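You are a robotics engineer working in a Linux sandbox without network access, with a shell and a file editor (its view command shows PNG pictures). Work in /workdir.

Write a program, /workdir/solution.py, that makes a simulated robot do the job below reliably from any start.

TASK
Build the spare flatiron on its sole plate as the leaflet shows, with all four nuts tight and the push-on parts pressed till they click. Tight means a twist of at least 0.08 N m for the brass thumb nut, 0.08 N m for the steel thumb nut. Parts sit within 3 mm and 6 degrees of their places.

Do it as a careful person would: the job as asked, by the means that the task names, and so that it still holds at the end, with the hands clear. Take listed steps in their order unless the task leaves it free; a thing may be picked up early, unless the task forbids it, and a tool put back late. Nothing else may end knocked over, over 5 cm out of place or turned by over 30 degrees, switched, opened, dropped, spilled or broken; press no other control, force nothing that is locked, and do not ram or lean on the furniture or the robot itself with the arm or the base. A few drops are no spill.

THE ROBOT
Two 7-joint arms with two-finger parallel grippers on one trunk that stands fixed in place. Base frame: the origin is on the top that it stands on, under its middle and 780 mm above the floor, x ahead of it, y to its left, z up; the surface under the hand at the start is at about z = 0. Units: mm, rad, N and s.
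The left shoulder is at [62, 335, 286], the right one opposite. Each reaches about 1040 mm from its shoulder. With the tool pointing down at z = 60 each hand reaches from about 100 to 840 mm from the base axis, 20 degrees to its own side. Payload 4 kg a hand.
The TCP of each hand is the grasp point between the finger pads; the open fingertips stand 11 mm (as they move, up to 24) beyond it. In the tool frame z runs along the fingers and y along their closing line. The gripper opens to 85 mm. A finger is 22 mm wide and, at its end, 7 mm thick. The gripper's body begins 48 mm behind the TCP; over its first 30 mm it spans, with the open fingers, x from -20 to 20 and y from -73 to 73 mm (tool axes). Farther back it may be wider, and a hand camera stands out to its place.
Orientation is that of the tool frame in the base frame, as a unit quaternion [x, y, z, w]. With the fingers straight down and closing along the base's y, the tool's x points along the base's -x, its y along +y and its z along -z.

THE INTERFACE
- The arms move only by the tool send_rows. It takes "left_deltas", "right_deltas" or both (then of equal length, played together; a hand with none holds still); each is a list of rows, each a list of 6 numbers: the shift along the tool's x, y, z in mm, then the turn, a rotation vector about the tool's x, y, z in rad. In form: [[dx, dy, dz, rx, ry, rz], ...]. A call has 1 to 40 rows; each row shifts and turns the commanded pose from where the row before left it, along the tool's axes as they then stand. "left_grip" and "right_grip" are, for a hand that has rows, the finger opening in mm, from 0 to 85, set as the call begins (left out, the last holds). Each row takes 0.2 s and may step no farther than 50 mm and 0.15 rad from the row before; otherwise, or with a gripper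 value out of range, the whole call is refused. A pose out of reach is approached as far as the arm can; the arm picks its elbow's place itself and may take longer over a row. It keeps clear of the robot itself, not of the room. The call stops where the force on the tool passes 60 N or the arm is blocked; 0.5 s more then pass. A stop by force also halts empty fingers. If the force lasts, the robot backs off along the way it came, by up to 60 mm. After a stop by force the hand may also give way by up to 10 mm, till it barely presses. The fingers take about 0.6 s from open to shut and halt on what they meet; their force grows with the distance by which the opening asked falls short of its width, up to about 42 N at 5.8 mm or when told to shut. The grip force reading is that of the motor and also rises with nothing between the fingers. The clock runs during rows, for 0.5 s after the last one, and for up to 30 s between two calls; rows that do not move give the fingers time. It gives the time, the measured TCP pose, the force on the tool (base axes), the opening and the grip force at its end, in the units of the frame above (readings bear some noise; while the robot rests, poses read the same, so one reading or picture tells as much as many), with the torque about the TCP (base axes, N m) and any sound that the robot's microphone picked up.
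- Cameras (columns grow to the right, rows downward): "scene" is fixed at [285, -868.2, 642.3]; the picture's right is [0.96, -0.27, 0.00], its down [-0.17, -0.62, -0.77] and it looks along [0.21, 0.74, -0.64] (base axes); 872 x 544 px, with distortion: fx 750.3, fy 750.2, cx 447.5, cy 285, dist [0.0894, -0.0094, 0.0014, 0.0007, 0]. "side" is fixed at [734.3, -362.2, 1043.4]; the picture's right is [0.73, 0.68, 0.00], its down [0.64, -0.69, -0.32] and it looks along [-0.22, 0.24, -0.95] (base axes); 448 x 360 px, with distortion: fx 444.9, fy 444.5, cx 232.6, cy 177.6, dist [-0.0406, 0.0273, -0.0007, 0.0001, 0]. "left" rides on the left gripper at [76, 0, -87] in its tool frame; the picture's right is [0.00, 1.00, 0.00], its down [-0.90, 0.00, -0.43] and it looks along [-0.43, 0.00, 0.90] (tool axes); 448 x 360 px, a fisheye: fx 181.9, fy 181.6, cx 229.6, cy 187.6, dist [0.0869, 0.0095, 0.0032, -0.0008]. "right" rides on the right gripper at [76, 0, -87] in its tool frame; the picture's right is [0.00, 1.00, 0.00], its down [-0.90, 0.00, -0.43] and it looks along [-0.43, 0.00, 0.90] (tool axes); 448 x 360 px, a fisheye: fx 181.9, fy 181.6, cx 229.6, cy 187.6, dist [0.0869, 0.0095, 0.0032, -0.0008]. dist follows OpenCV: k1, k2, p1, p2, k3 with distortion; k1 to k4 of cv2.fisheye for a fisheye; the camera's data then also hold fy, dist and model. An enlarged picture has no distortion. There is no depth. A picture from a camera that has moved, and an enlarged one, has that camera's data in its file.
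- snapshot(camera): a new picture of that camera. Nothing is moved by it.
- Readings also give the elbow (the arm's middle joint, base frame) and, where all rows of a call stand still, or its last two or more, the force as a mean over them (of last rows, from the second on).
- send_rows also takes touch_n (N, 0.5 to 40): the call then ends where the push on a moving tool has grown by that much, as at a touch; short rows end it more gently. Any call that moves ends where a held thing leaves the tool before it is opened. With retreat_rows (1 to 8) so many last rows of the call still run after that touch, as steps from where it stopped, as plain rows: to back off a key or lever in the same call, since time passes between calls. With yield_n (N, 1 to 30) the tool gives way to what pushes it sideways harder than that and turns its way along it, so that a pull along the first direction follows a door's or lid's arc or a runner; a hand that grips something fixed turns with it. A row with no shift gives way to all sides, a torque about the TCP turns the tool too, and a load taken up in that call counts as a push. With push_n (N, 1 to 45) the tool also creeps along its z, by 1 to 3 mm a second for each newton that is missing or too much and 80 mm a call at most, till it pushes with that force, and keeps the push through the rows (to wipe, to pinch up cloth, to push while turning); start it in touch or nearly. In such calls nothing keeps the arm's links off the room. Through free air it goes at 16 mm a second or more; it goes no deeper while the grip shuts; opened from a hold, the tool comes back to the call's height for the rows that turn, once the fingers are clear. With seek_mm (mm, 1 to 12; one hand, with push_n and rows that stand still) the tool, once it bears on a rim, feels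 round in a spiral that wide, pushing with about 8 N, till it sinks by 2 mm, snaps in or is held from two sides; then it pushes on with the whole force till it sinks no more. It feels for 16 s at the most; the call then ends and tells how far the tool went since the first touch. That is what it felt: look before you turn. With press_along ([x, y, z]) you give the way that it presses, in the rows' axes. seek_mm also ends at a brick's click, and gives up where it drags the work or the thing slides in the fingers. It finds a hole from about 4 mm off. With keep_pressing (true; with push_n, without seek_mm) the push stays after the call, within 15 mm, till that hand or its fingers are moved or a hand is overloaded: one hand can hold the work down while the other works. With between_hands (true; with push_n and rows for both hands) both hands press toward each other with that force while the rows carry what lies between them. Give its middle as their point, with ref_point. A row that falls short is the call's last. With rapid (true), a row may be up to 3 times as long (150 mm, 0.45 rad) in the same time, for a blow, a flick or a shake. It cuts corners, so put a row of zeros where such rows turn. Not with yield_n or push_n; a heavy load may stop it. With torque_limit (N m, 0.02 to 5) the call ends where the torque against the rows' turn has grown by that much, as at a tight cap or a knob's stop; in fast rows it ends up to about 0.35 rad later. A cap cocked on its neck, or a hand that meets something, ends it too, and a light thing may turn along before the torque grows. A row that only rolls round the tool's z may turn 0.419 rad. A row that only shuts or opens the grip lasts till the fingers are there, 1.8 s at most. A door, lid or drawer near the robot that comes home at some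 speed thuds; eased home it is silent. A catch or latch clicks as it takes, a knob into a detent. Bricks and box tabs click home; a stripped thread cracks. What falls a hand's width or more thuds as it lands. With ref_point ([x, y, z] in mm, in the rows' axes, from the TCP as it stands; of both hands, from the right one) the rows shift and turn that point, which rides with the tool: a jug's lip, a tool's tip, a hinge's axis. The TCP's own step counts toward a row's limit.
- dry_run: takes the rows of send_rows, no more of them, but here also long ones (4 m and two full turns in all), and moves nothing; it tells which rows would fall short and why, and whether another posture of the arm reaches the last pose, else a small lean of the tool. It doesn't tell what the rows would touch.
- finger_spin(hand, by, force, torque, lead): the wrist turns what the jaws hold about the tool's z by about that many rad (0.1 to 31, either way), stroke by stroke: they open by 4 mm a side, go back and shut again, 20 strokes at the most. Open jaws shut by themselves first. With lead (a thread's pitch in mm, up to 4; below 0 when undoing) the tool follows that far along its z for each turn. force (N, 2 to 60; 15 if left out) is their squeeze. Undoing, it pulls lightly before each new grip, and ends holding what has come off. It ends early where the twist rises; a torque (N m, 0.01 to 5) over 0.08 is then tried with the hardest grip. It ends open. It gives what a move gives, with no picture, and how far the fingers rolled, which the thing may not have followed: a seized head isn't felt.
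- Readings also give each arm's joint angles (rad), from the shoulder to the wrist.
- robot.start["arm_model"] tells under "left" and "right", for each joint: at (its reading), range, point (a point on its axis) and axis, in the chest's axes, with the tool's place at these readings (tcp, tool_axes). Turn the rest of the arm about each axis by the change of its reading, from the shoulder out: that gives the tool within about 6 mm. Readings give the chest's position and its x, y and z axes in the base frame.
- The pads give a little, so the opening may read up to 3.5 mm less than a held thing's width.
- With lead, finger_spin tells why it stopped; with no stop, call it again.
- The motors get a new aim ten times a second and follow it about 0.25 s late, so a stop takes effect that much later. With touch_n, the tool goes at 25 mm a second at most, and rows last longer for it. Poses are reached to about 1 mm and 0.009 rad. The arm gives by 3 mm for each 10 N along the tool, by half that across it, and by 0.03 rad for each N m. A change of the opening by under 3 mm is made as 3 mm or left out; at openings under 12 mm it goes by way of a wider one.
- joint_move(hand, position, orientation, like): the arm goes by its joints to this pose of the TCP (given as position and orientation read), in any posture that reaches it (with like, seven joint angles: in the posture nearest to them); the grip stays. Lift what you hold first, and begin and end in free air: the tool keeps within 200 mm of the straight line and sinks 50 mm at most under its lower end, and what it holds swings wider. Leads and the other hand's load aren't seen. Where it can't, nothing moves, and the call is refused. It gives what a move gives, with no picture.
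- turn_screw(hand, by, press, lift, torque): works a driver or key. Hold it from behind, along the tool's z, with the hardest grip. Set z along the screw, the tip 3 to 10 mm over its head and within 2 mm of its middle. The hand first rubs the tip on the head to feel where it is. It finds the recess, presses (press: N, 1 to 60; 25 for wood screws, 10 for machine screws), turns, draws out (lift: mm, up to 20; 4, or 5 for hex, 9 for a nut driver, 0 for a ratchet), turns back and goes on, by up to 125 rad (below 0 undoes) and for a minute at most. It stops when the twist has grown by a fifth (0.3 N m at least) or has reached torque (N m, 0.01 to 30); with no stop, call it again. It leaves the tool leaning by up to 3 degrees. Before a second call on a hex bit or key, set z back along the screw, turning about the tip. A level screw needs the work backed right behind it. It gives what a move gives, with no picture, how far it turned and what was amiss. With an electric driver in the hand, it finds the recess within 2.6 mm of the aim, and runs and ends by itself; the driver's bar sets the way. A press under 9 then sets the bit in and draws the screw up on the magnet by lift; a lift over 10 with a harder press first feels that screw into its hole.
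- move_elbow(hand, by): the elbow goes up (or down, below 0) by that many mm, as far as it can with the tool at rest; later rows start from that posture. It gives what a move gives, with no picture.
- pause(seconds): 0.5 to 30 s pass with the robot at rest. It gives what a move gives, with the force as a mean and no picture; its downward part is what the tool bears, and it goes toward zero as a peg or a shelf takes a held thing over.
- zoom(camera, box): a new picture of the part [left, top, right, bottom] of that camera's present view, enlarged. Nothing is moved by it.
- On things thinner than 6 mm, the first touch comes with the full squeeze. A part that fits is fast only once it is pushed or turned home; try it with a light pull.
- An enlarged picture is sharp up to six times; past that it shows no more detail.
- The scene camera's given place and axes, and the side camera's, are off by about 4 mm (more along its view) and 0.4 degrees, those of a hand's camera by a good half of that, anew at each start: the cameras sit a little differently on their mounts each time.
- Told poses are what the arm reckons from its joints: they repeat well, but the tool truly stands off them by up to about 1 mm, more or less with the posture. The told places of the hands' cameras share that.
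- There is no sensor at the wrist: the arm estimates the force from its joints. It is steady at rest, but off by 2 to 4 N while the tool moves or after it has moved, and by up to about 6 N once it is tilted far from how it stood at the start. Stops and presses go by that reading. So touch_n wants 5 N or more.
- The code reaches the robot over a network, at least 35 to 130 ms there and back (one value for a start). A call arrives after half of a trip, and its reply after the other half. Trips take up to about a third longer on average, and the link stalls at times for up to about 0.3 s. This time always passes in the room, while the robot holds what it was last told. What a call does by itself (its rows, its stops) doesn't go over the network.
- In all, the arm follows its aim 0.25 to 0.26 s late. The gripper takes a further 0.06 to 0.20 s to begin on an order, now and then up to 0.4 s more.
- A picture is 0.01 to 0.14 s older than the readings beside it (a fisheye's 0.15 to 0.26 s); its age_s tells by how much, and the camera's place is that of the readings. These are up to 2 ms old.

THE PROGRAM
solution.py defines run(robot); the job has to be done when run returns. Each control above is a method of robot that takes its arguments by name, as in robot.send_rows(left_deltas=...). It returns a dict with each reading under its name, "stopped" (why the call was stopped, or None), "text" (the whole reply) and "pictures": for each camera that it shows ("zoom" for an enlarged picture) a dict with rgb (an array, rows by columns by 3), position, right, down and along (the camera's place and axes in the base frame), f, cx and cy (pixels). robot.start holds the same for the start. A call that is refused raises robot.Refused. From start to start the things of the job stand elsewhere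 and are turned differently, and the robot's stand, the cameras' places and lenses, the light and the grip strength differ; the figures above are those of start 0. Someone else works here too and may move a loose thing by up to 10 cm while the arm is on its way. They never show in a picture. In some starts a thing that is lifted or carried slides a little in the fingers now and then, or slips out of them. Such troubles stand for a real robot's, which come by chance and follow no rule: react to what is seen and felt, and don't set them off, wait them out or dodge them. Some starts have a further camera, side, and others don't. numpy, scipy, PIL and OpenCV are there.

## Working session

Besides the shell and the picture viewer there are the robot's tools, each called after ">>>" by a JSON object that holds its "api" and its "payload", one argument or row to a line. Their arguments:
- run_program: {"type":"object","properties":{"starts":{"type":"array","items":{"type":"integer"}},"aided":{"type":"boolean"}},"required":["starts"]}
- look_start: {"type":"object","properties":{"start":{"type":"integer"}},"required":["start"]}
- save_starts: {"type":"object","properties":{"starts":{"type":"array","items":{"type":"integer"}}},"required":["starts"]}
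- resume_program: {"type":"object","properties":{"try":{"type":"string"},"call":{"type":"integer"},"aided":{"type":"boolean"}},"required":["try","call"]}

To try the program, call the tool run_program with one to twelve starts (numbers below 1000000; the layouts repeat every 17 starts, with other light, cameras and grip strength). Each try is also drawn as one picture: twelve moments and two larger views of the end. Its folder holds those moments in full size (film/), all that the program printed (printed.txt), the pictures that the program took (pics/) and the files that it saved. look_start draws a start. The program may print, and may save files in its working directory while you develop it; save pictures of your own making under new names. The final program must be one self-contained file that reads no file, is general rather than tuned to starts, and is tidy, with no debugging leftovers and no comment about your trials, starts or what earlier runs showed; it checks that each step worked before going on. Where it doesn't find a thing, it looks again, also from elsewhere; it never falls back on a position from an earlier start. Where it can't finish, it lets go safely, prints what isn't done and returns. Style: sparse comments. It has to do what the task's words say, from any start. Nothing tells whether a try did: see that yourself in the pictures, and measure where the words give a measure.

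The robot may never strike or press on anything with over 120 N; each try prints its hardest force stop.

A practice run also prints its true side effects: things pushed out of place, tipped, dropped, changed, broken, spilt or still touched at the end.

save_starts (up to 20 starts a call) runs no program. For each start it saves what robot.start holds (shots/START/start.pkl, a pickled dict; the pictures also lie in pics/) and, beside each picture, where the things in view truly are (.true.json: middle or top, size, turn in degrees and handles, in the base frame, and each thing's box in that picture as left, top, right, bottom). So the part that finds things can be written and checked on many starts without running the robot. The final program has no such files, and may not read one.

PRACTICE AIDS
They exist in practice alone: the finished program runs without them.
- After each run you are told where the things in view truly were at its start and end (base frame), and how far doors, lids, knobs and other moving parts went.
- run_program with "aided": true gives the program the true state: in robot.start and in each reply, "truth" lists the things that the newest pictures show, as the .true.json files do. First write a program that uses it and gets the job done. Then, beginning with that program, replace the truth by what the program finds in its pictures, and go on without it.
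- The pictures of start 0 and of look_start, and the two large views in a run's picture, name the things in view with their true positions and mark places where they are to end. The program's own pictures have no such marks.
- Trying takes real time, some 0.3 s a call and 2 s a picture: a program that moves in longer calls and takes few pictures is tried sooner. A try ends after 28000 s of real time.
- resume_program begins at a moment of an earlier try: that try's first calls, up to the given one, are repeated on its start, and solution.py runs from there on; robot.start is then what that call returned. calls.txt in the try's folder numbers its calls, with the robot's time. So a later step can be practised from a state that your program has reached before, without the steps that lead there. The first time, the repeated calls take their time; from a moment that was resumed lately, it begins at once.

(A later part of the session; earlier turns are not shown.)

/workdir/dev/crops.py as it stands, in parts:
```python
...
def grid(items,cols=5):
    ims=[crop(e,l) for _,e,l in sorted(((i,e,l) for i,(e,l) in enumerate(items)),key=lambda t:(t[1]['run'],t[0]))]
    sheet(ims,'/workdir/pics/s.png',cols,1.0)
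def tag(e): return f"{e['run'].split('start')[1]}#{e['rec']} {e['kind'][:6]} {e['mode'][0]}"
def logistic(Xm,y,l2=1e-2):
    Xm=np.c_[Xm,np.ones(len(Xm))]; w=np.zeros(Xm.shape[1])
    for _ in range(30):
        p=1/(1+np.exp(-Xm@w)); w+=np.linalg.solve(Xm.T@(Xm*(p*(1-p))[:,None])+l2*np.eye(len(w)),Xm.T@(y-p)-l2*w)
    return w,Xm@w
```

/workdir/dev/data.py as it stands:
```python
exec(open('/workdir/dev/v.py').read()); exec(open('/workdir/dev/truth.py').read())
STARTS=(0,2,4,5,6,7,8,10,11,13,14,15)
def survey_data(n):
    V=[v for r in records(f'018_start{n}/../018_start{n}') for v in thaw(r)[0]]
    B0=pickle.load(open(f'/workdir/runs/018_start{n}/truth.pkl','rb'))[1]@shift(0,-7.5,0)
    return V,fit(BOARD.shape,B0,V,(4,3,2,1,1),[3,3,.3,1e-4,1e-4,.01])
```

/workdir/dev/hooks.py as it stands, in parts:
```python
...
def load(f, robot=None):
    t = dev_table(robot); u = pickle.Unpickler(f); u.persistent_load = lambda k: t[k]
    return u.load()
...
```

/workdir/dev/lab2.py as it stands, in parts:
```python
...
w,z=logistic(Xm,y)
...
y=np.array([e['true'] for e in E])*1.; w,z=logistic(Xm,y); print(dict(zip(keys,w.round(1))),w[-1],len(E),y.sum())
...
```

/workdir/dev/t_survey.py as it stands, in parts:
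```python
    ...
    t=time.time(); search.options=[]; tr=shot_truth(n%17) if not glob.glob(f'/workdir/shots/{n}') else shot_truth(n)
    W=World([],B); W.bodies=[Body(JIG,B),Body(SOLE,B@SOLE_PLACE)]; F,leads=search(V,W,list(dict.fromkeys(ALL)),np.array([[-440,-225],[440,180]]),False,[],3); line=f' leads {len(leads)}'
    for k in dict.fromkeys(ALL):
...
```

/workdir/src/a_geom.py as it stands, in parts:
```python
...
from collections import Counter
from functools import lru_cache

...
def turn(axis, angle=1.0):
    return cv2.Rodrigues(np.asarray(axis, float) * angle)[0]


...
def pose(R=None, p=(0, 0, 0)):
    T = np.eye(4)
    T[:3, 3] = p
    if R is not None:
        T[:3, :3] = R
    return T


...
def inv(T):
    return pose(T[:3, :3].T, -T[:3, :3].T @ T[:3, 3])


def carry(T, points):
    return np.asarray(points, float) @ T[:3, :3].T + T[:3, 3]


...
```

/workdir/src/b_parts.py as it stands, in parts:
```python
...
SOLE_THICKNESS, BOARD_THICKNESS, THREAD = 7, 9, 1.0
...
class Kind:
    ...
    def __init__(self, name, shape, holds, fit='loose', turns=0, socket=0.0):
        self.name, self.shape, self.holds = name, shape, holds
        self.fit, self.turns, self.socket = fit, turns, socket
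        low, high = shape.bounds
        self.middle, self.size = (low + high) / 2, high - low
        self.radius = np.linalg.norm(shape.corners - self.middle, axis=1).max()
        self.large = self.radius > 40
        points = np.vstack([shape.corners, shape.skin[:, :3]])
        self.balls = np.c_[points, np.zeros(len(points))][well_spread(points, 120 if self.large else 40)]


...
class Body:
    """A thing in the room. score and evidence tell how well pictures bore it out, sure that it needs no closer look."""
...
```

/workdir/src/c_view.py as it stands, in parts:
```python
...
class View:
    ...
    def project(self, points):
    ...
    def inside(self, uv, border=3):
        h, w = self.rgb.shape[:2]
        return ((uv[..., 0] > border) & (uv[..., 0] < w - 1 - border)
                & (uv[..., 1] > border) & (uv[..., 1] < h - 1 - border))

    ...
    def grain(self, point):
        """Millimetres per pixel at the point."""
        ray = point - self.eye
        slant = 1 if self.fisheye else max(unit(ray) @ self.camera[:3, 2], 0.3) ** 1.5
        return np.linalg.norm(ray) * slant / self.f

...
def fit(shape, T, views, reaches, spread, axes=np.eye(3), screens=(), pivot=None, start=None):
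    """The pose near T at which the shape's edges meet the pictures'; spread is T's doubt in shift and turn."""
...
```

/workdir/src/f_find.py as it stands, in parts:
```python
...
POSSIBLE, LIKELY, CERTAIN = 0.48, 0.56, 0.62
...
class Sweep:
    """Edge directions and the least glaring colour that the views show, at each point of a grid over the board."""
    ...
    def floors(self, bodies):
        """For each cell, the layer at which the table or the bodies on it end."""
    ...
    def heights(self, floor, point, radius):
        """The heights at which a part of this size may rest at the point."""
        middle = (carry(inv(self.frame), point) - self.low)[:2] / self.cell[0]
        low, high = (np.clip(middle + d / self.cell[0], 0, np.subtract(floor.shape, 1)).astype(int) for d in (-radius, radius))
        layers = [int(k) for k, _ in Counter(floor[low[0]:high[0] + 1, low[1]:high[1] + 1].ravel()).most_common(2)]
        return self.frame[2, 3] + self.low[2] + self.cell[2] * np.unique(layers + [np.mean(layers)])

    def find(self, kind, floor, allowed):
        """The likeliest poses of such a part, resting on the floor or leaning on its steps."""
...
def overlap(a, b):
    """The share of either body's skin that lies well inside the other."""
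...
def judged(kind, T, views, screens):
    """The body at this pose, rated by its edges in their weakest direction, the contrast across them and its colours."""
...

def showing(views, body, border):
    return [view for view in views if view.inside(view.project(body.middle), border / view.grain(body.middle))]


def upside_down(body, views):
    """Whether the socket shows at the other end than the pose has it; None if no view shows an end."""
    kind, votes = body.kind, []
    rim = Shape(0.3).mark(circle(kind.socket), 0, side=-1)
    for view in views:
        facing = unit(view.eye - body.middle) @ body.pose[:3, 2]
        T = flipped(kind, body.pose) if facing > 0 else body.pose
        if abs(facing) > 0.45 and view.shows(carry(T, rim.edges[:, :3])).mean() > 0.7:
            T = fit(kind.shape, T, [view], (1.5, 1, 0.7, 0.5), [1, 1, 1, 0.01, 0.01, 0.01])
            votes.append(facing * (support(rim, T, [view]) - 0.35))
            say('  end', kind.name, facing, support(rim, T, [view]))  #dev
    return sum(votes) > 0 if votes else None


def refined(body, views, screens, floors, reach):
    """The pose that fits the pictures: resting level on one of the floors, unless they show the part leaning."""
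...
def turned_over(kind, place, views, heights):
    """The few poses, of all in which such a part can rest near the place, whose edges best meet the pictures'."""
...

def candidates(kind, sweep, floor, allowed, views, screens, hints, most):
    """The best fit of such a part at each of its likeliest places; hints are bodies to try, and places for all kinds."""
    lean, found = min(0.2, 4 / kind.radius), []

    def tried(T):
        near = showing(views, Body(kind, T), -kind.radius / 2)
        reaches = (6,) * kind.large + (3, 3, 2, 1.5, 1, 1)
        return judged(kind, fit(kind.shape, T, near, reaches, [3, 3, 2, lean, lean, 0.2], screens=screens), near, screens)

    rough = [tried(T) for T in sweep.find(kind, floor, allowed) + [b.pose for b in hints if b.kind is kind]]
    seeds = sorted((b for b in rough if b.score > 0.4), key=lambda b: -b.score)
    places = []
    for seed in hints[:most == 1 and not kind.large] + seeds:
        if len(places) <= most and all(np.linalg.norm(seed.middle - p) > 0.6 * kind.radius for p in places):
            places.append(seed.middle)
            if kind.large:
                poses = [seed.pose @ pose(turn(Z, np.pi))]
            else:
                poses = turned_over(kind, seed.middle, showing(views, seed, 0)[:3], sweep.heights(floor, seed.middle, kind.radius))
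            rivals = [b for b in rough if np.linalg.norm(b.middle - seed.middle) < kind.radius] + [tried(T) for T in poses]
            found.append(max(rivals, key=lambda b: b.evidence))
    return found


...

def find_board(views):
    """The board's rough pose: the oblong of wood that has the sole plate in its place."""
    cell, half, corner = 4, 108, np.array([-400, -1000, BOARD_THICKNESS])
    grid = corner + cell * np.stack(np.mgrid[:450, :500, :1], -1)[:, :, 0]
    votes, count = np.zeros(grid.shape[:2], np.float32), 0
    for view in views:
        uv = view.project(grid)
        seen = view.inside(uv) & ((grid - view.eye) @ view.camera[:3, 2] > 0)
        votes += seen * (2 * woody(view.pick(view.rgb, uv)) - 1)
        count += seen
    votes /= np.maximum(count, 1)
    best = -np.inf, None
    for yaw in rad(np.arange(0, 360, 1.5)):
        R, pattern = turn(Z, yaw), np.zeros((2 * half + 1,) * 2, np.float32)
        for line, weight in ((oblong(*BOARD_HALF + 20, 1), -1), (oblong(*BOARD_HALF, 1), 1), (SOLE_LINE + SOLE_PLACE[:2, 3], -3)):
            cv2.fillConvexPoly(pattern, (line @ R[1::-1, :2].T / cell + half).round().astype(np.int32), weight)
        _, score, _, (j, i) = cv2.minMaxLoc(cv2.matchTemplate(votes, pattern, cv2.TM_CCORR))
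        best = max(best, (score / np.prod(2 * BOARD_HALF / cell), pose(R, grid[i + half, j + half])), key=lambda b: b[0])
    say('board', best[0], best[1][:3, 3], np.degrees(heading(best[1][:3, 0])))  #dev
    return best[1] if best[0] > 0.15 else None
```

```bash
cd /workdir; cat > dev/ed.py <<'EOF'
def sub(p,a,b,count=1):
    p='/workdir/src/'+p; s=open(p).read(); assert a in s,(p,a); open(p,'w').write(s.replace(a,b,count))
def between(p,a,b,new):
    p='/workdir/src/'+p; s=open(p).read(); i=s.index(a); j=s.index(b,i) if b else len(s); open(p,'w').write(s[:i]+new+s[j:])
EOF
python3 - <<'EOF'
exec(open('/workdir/dev/ed.py').read())
sub('b_parts.py','self.large = self.radius > 40','self.large = bool(self.radius > 40)')
between('f_find.py','def candidates(','def find_board','''def candidates(kind, poses, focus, views, screens, heights, most):
    """The best fits of such a part at the focus and at the likeliest places among these poses."""
    lean, found, places = min(0.2, 4 / kind.radius), [], []

    def tried(T):
        near, reaches = showing(views, carry(T, kind.middle), -kind.radius / 2), (6,) * kind.large + (3, 3, 2, 1.5, 1, 1)
        return judged(kind, fit(kind.shape, T, near, reaches, [3, 3, 2, lean, lean, 0.2], screens=screens), near, screens)

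    rough = sorted(map(tried, poses), key=lambda b: -b.score)
    for place in focus + [b.middle for b in rough if b.score > 0.4]:
        if len(places) < most + len(focus) and all(np.linalg.norm(place - p) > 0.6 * kind.radius for p in places):
            places.append(place)
            rivals = [b for b in rough if np.linalg.norm(b.middle - place) < 0.6 * kind.radius]
            if kind.large:
                poses = [b.pose @ pose(turn(Z, np.pi)) for b in rivals[:1]]
            else:
                poses = turned_over(kind, place, showing(views, place, 0)[:3], heights(place, kind.radius))
            found.append(max(rivals + [tried(T) for T in poses], key=lambda b: b.evidence))
    return found


def search(views, world, kinds, region, hints=(), focus=()):
    """Finds parts of these kinds in a region of the board's frame; gives them and the runners-up."""
    board, found, leads, local = world.board, [], [], len(views) <= 2
    for large, cell, height in ((True, 3, 90), (False, 1.5, 45)):
        others, options = world.bodies + found, []
        wanted = [kind for kind in kinds if kind.large == large and not (large and focus)]
        if not wanted:
            continue
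        height += local * max(carry(inv(board.pose) @ b.pose, b.shape.corners)[:, 2].max() for b in others)
        sweep = Sweep(views, board.pose, (*region[0], -BOARD_THICKNESS), (*region[1], height), cell)
        floor, allowed = sweep.floors([board] + others), local or large or sweep.floors(others) == 0
        screens = [(b.shape, b.pose, -1) for b in others]
        for kind in wanted:
            poses = sweep.find(kind, floor, allowed) + [b.pose for b in hints if b.kind is kind]
            options += candidates(kind, poses, list(focus), views, screens, partial(sweep.heights, floor), 3 - local - len(focus))
        search.options = getattr(search, 'options', []) + options  #dev
        for body in sorted(options, key=lambda b: (b.score < LIKELY, -b.evidence)):
            clashes = [b for b in world.bodies + found + leads if overlap(body, b) > 0.1]
            if body.score < POSSIBLE or any(b in others or b.kind is body.kind for b in clashes):
                continue
            if body.score < LIKELY or any(b in clashes or large and b.kind is body.kind for b in found):
                leads.append(body)
            else:
                body.pose = refined(body, showing(views, body.middle, -body.kind.radius / 2), screens, world.floors, 2)
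                found.append(body)
    return found, leads


''')
between('f_find.py','def showing(','def upside_down','''def showing(views, point, border):
    return [view for view in views if view.inside(view.project(point), border / view.grain(point))]


''')
sub('a_geom.py','import lru_cache','import lru_cache, partial')
EOF
sed -i 's/,False,\[\],3)/)/' dev/t_survey.py
export OMP_NUM_THREADS=1 OPENBLAS_NUM_THREADS=1; (python3 dev/t_survey.py 020:0 020:2 020:4 > /tmp/s1.txt 2>&1 &); python3 dev/t_survey.py 020:5 020:10 020:14; sleep 5; cat /tmp/s1.txt
```

```text
020:5 44s  leads 10 elem 84(0) plat 80(0) nut 79 81(61) spac 74(52) ther 69(0) spin !MISSING['48'](51) bloc !MISSING[](44) fuse 71(0) cove 69(0) deck 84(0) nut 71 72(57) knob 77(0) hand 79(0) bulb 64!T0/90(64) slee 72(55) cap 76(46)
020:10 43s  leads 4 elem 84(0) plat 81(0) nut 80 77(52) spac 75(48) ther 74(0) spin 73(0) bloc 69(46) fuse 71(43) cove 68(41) deck 84(0) nut 68 65(62) knob 77(0) hand 79(0) bulb 56!FAR4(58) slee !MISSING[](44) cap 81(43)
020:14 42s  leads 4 elem 84(0) plat 80(0) nut 77 71(48) spac 75(57) ther 75(0) spin 70(56) bloc 73(43) fuse 63(0) cove 68(43) deck 84(43) nut 72 75(43) knob 78(0) hand 78(0) bulb 60!T0/88(64) slee !MISSING[](45) cap 77(45)
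020:0 44s  leads 6 elem 79(0) plat 76(0) nut 76 70(0) spac !MISSING['69'](69) ther 67(0) spin 71(51) bloc 68(0) fuse 68(0) cove 68(0) deck 80(40) nut 70 70 62!FAR64(0) knob 74(0) hand 72(0) bulb 63(63) slee 70(54) cap 77(0)
020:2 46s  leads 7 elem 80(0) plat 81(0) nut 66 64(61) spac 69!T16/0(67) ther 66(0) spin 65(0) bloc 77(44) fuse 68(46) cove 68(44) deck 80(0) nut 69 !MISSING[](65) knob 76(0) hand 72(0) bulb 64!FAR5 64!FAR318(58) slee 62(58) cap 76(45)
020:4 40s  leads 5 elem 82(0) plat 75(0) nut 77 78(50) spac 70(49) ther 71(0) spin 66(46) bloc 74(0) fuse 65(0) cove 70(0) deck 83(43) nut 70 68(60) knob 71(0) hand 75(0) bulb 60!T0/90(58) slee 71(47) cap 79(48)
```

```bash
cd /workdir; export OMP_NUM_THREADS=1 OPENBLAS_NUM_THREADS=1; python3 dev/lab.py > /dev/null; python3 dev/lab2.py > /dev/null; cat > /tmp/a.py <<'EOF'
exec(open('/workdir/dev/crops.py').read())
E=pickle.load(open('/workdir/data/all2.pkl','rb'))
K=lambda e:globals()[e['kind']]
groups={}
for e in E: groups.setdefault((e['run'],e['rec']),[]).append(e)
keys='sup dir col con lean'.split(); vec=lambda f:np.array([f[k] for k in keys]+[np.log(f['Q']/f['nv'])])
D=[];W=[]
for g in groups.values():
    for e in g:
        if e['true'] and e['F']['dir']>.3:
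            for o in g:
                if not o['true'] and o['kind']!=e['kind'] and overlap(Body(K(e),e['best']),Body(K(o),o['best']))>=.1: D.append(vec(e['F'])-vec(o['F'])); W.append((tag(e),o['kind']))
            t0=np.degrees(e['F']['tilt']); ok=lambda t:min(abs(t-e['ttilt']),abs(180-t-e['ttilt']))
            good=[f for f in e['f'] if f and ok(np.degrees(f['tilt']))<12]; bad=[f for f in e['f'] if f and ok(np.degrees(f['tilt']))>40]
            if good and bad and e['d']<4.5 and e['mode']=='close':
                sc=lambda f:f['sup']+f['dir']+.5*f['col']
                D.append(vec(max(good,key=sc))-vec(max(bad,key=sc))); W.append((tag(e),'pose'))
D=np.array(D)
for use in ([0,1,2,3,4,5],[1,2,3,4,5],[0,2,5],[0,1,2,5]):
    Xm=np.vstack([D,-D])[:,use]; y=np.r_[np.ones(len(D)),np.zeros(len(D))]; w,z=logistic(Xm,y,.003); z=z[:len(D)]
    print([(keys+['lnQ'])[i] for i in use],w.round(1),'loss %.1f'%np.log1p(np.exp(-z)).sum(),[(W[i],round(z[i],1)) for i in np.argsort(z)[:6]])
for beta in(.04,.06,.08,.1,.13):
    z=D@[0,.4,.25,.35,-.1,beta]*60; print(beta,'loss %.1f'%np.log1p(np.exp(-z)).sum(),[(W[i],round(z[i],1)) for i in np.argsort(z)[:5]])
S=[e for e in E if e['true'] or not e['on']]; y=np.array([e['true'] for e in S])*1.; Xm=np.array([[e['F'][k] for k in keys[1:]] for e in S]); w,z=logistic(Xm,y); print(w)
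sc=Xm@[.4,.25,.35,-.1]
for m in('close','wide','survey'):
    k=np.array([e['mode']==m for e in S]); print(m,'true',np.sort(sc[k&(y>0)])[:8],'false',np.sort(sc[k&(y==0)])[::-1][:12])
F=[i for i in np.argsort(-sc) if not y[i]][:30]
grid([(S[i],f"{tag(S[i])} {sc[i]:.2f}") for i in F])
EOF
rm pics/s.png; python3 /tmp/a.py
```

```text
['sup', 'dir', 'col', 'con', 'lean', 'lnQ'] [20.2 28.6 10.7 24.2  0.5  4.   0. ] loss 1.7 [(('10#19 FUSE w', 'BULB'), np.float64(-0.1)), (('2#181 BULB w', 'SPACER'), np.float64(2.2)), (('2#68 FUSE w', 'BULB'), np.float64(2.2)), (('2#155 BULB c', 'pose'), np.float64(2.6)), (('5#203 BULB w', 'FUSE'), np.float64(2.6)), (('2#92 FUSE c', 'BULB'), np.float64(2.9))]
['dir', 'col', 'con', 'lean', 'lnQ'] [46.  11.5 32.8  9.9  0.3  0. ] loss 2.7 [(('2#68 FUSE w', 'BULB'), np.float64(0.8)), (('2#92 FUSE c', 'BULB'), np.float64(1.0)), (('2#181 BULB w', 'SPACER'), np.float64(1.0)), (('14#34 BULB w', 'SPACER'), np.float64(1.3)), (('10#19 FUSE w', 'BULB'), np.float64(1.6)), (('5#157 BULB w', 'BRASS'), np.float64(1.8))]
['sup', 'col', 'lnQ'] [39.6  8.5  4.8  0. ] loss 7.5 [(('10#19 FUSE w', 'BULB'), np.float64(-3.4)), (('2#155 BULB c', 'pose'), np.float64(-0.1)), (('2#0 BRASS s', 'CAP'), np.float64(-0.1)), (('5#221 SLEEVE w', 'STEEL'), np.float64(0.0)), (('2#0 SPACER s', 'BRASS'), np.float64(1.4)), (('0#0 SPACER s', 'STEEL'), np.float64(1.5))]
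['sup', 'dir', 'col', 'lnQ'] [21.4 31.4 10.   1.3  0. ] loss 3.3 [(('10#19 FUSE w', 'BULB'), np.float64(-1.8)), (('2#68 FUSE w', 'BULB'), np.float64(1.4)), (('2#0 BRASS s', 'CAP'), np.float64(1.5)), (('2#181 BULB w', 'SPACER'), np.float64(2.1)), (('5#83 FUSE s', 'BULB'), np.float64(2.4)), (('2#92 FUSE c', 'BULB'), np.float64(2.7))]
0.04 loss 14.7 [(('2#68 FUSE w', 'BULB'), np.float64(-2.5)), (('2#0 BRASS s', 'SPACER'), np.float64(-0.8)), (('2#92 FUSE c', 'BULB'), np.float64(-0.7)), (('14#34 BULB w', 'SPACER'), np.float64(-0.5)), (('2#187 BULB c', 'pose'), np.float64(-0.5))]
0.06 loss 14.8 [(('2#68 FUSE w', 'BULB'), np.float64(-2.4)), (('14#34 BULB w', 'SPACER'), np.float64(-0.8)), (('2#92 FUSE c', 'BULB'), np.float64(-0.6)), (('2#0 BRASS s', 'SPACER'), np.float64(-0.5)), (('2#187 BULB c', 'pose'), np.float64(-0.3))]
0.08 loss 15.2 [(('2#68 FUSE w', 'BULB'), np.float64(-2.3)), (('14#34 BULB w', 'SPACER'), np.float64(-1.0)), (('2#181 BULB w', 'SPACER'), np.float64(-0.6)), (('2#92 FUSE c', 'BULB'), np.float64(-0.5)), (('2#0 BRASS s', 'SPACER'), np.float64(-0.2))]
0.1 loss 16.0 [(('2#68 FUSE w', 'BULB'), np.float64(-2.2)), (('14#34 BULB w', 'SPACER'), np.float64(-1.3)), (('2#181 BULB w', 'SPACER'), np.float64(-0.8)), (('14#26 BRASS c', 'pose'), np.float64(-0.5)), (('2#92 FUSE c', 'BULB'), np.float64(-0.3))]
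0.13 loss 18.1 [(('2#68 FUSE w', 'BULB'), np.float64(-2.0)), (('14#34 BULB w', 'SPACER'), np.float64(-1.7)), (('14#26 BRASS c', 'pose'), np.float64(-1.7)), (('2#181 BULB w', 'SPACER'), np.float64(-1.3)), (('2#171 BULB w', 'SPACER'), np.float64(-0.3))]
[ 17.81  13.6   16.63  -7.24 -27.71]
close true [0.51 0.57 0.59 0.6  0.6  0.61 0.62 0.62] false [0.66 0.62 0.62 0.61 0.61 0.6  0.6  0.6  0.54 0.54 0.53 0.53]
wide true [0.53 0.53 0.56 0.57 0.57 0.57 0.58 0.59] false [0.65 0.63 0.63 0.61 0.58 0.57 0.57 0.56 0.56 0.56 0.55 0.55]
survey true [0.52 0.56 0.57 0.57 0.58 0.58 0.58 0.59] false [0.58 0.53 0.52 0.52 0.52 0.52 0.52 0.5  0.49 0.49 0.48 0.48]
```

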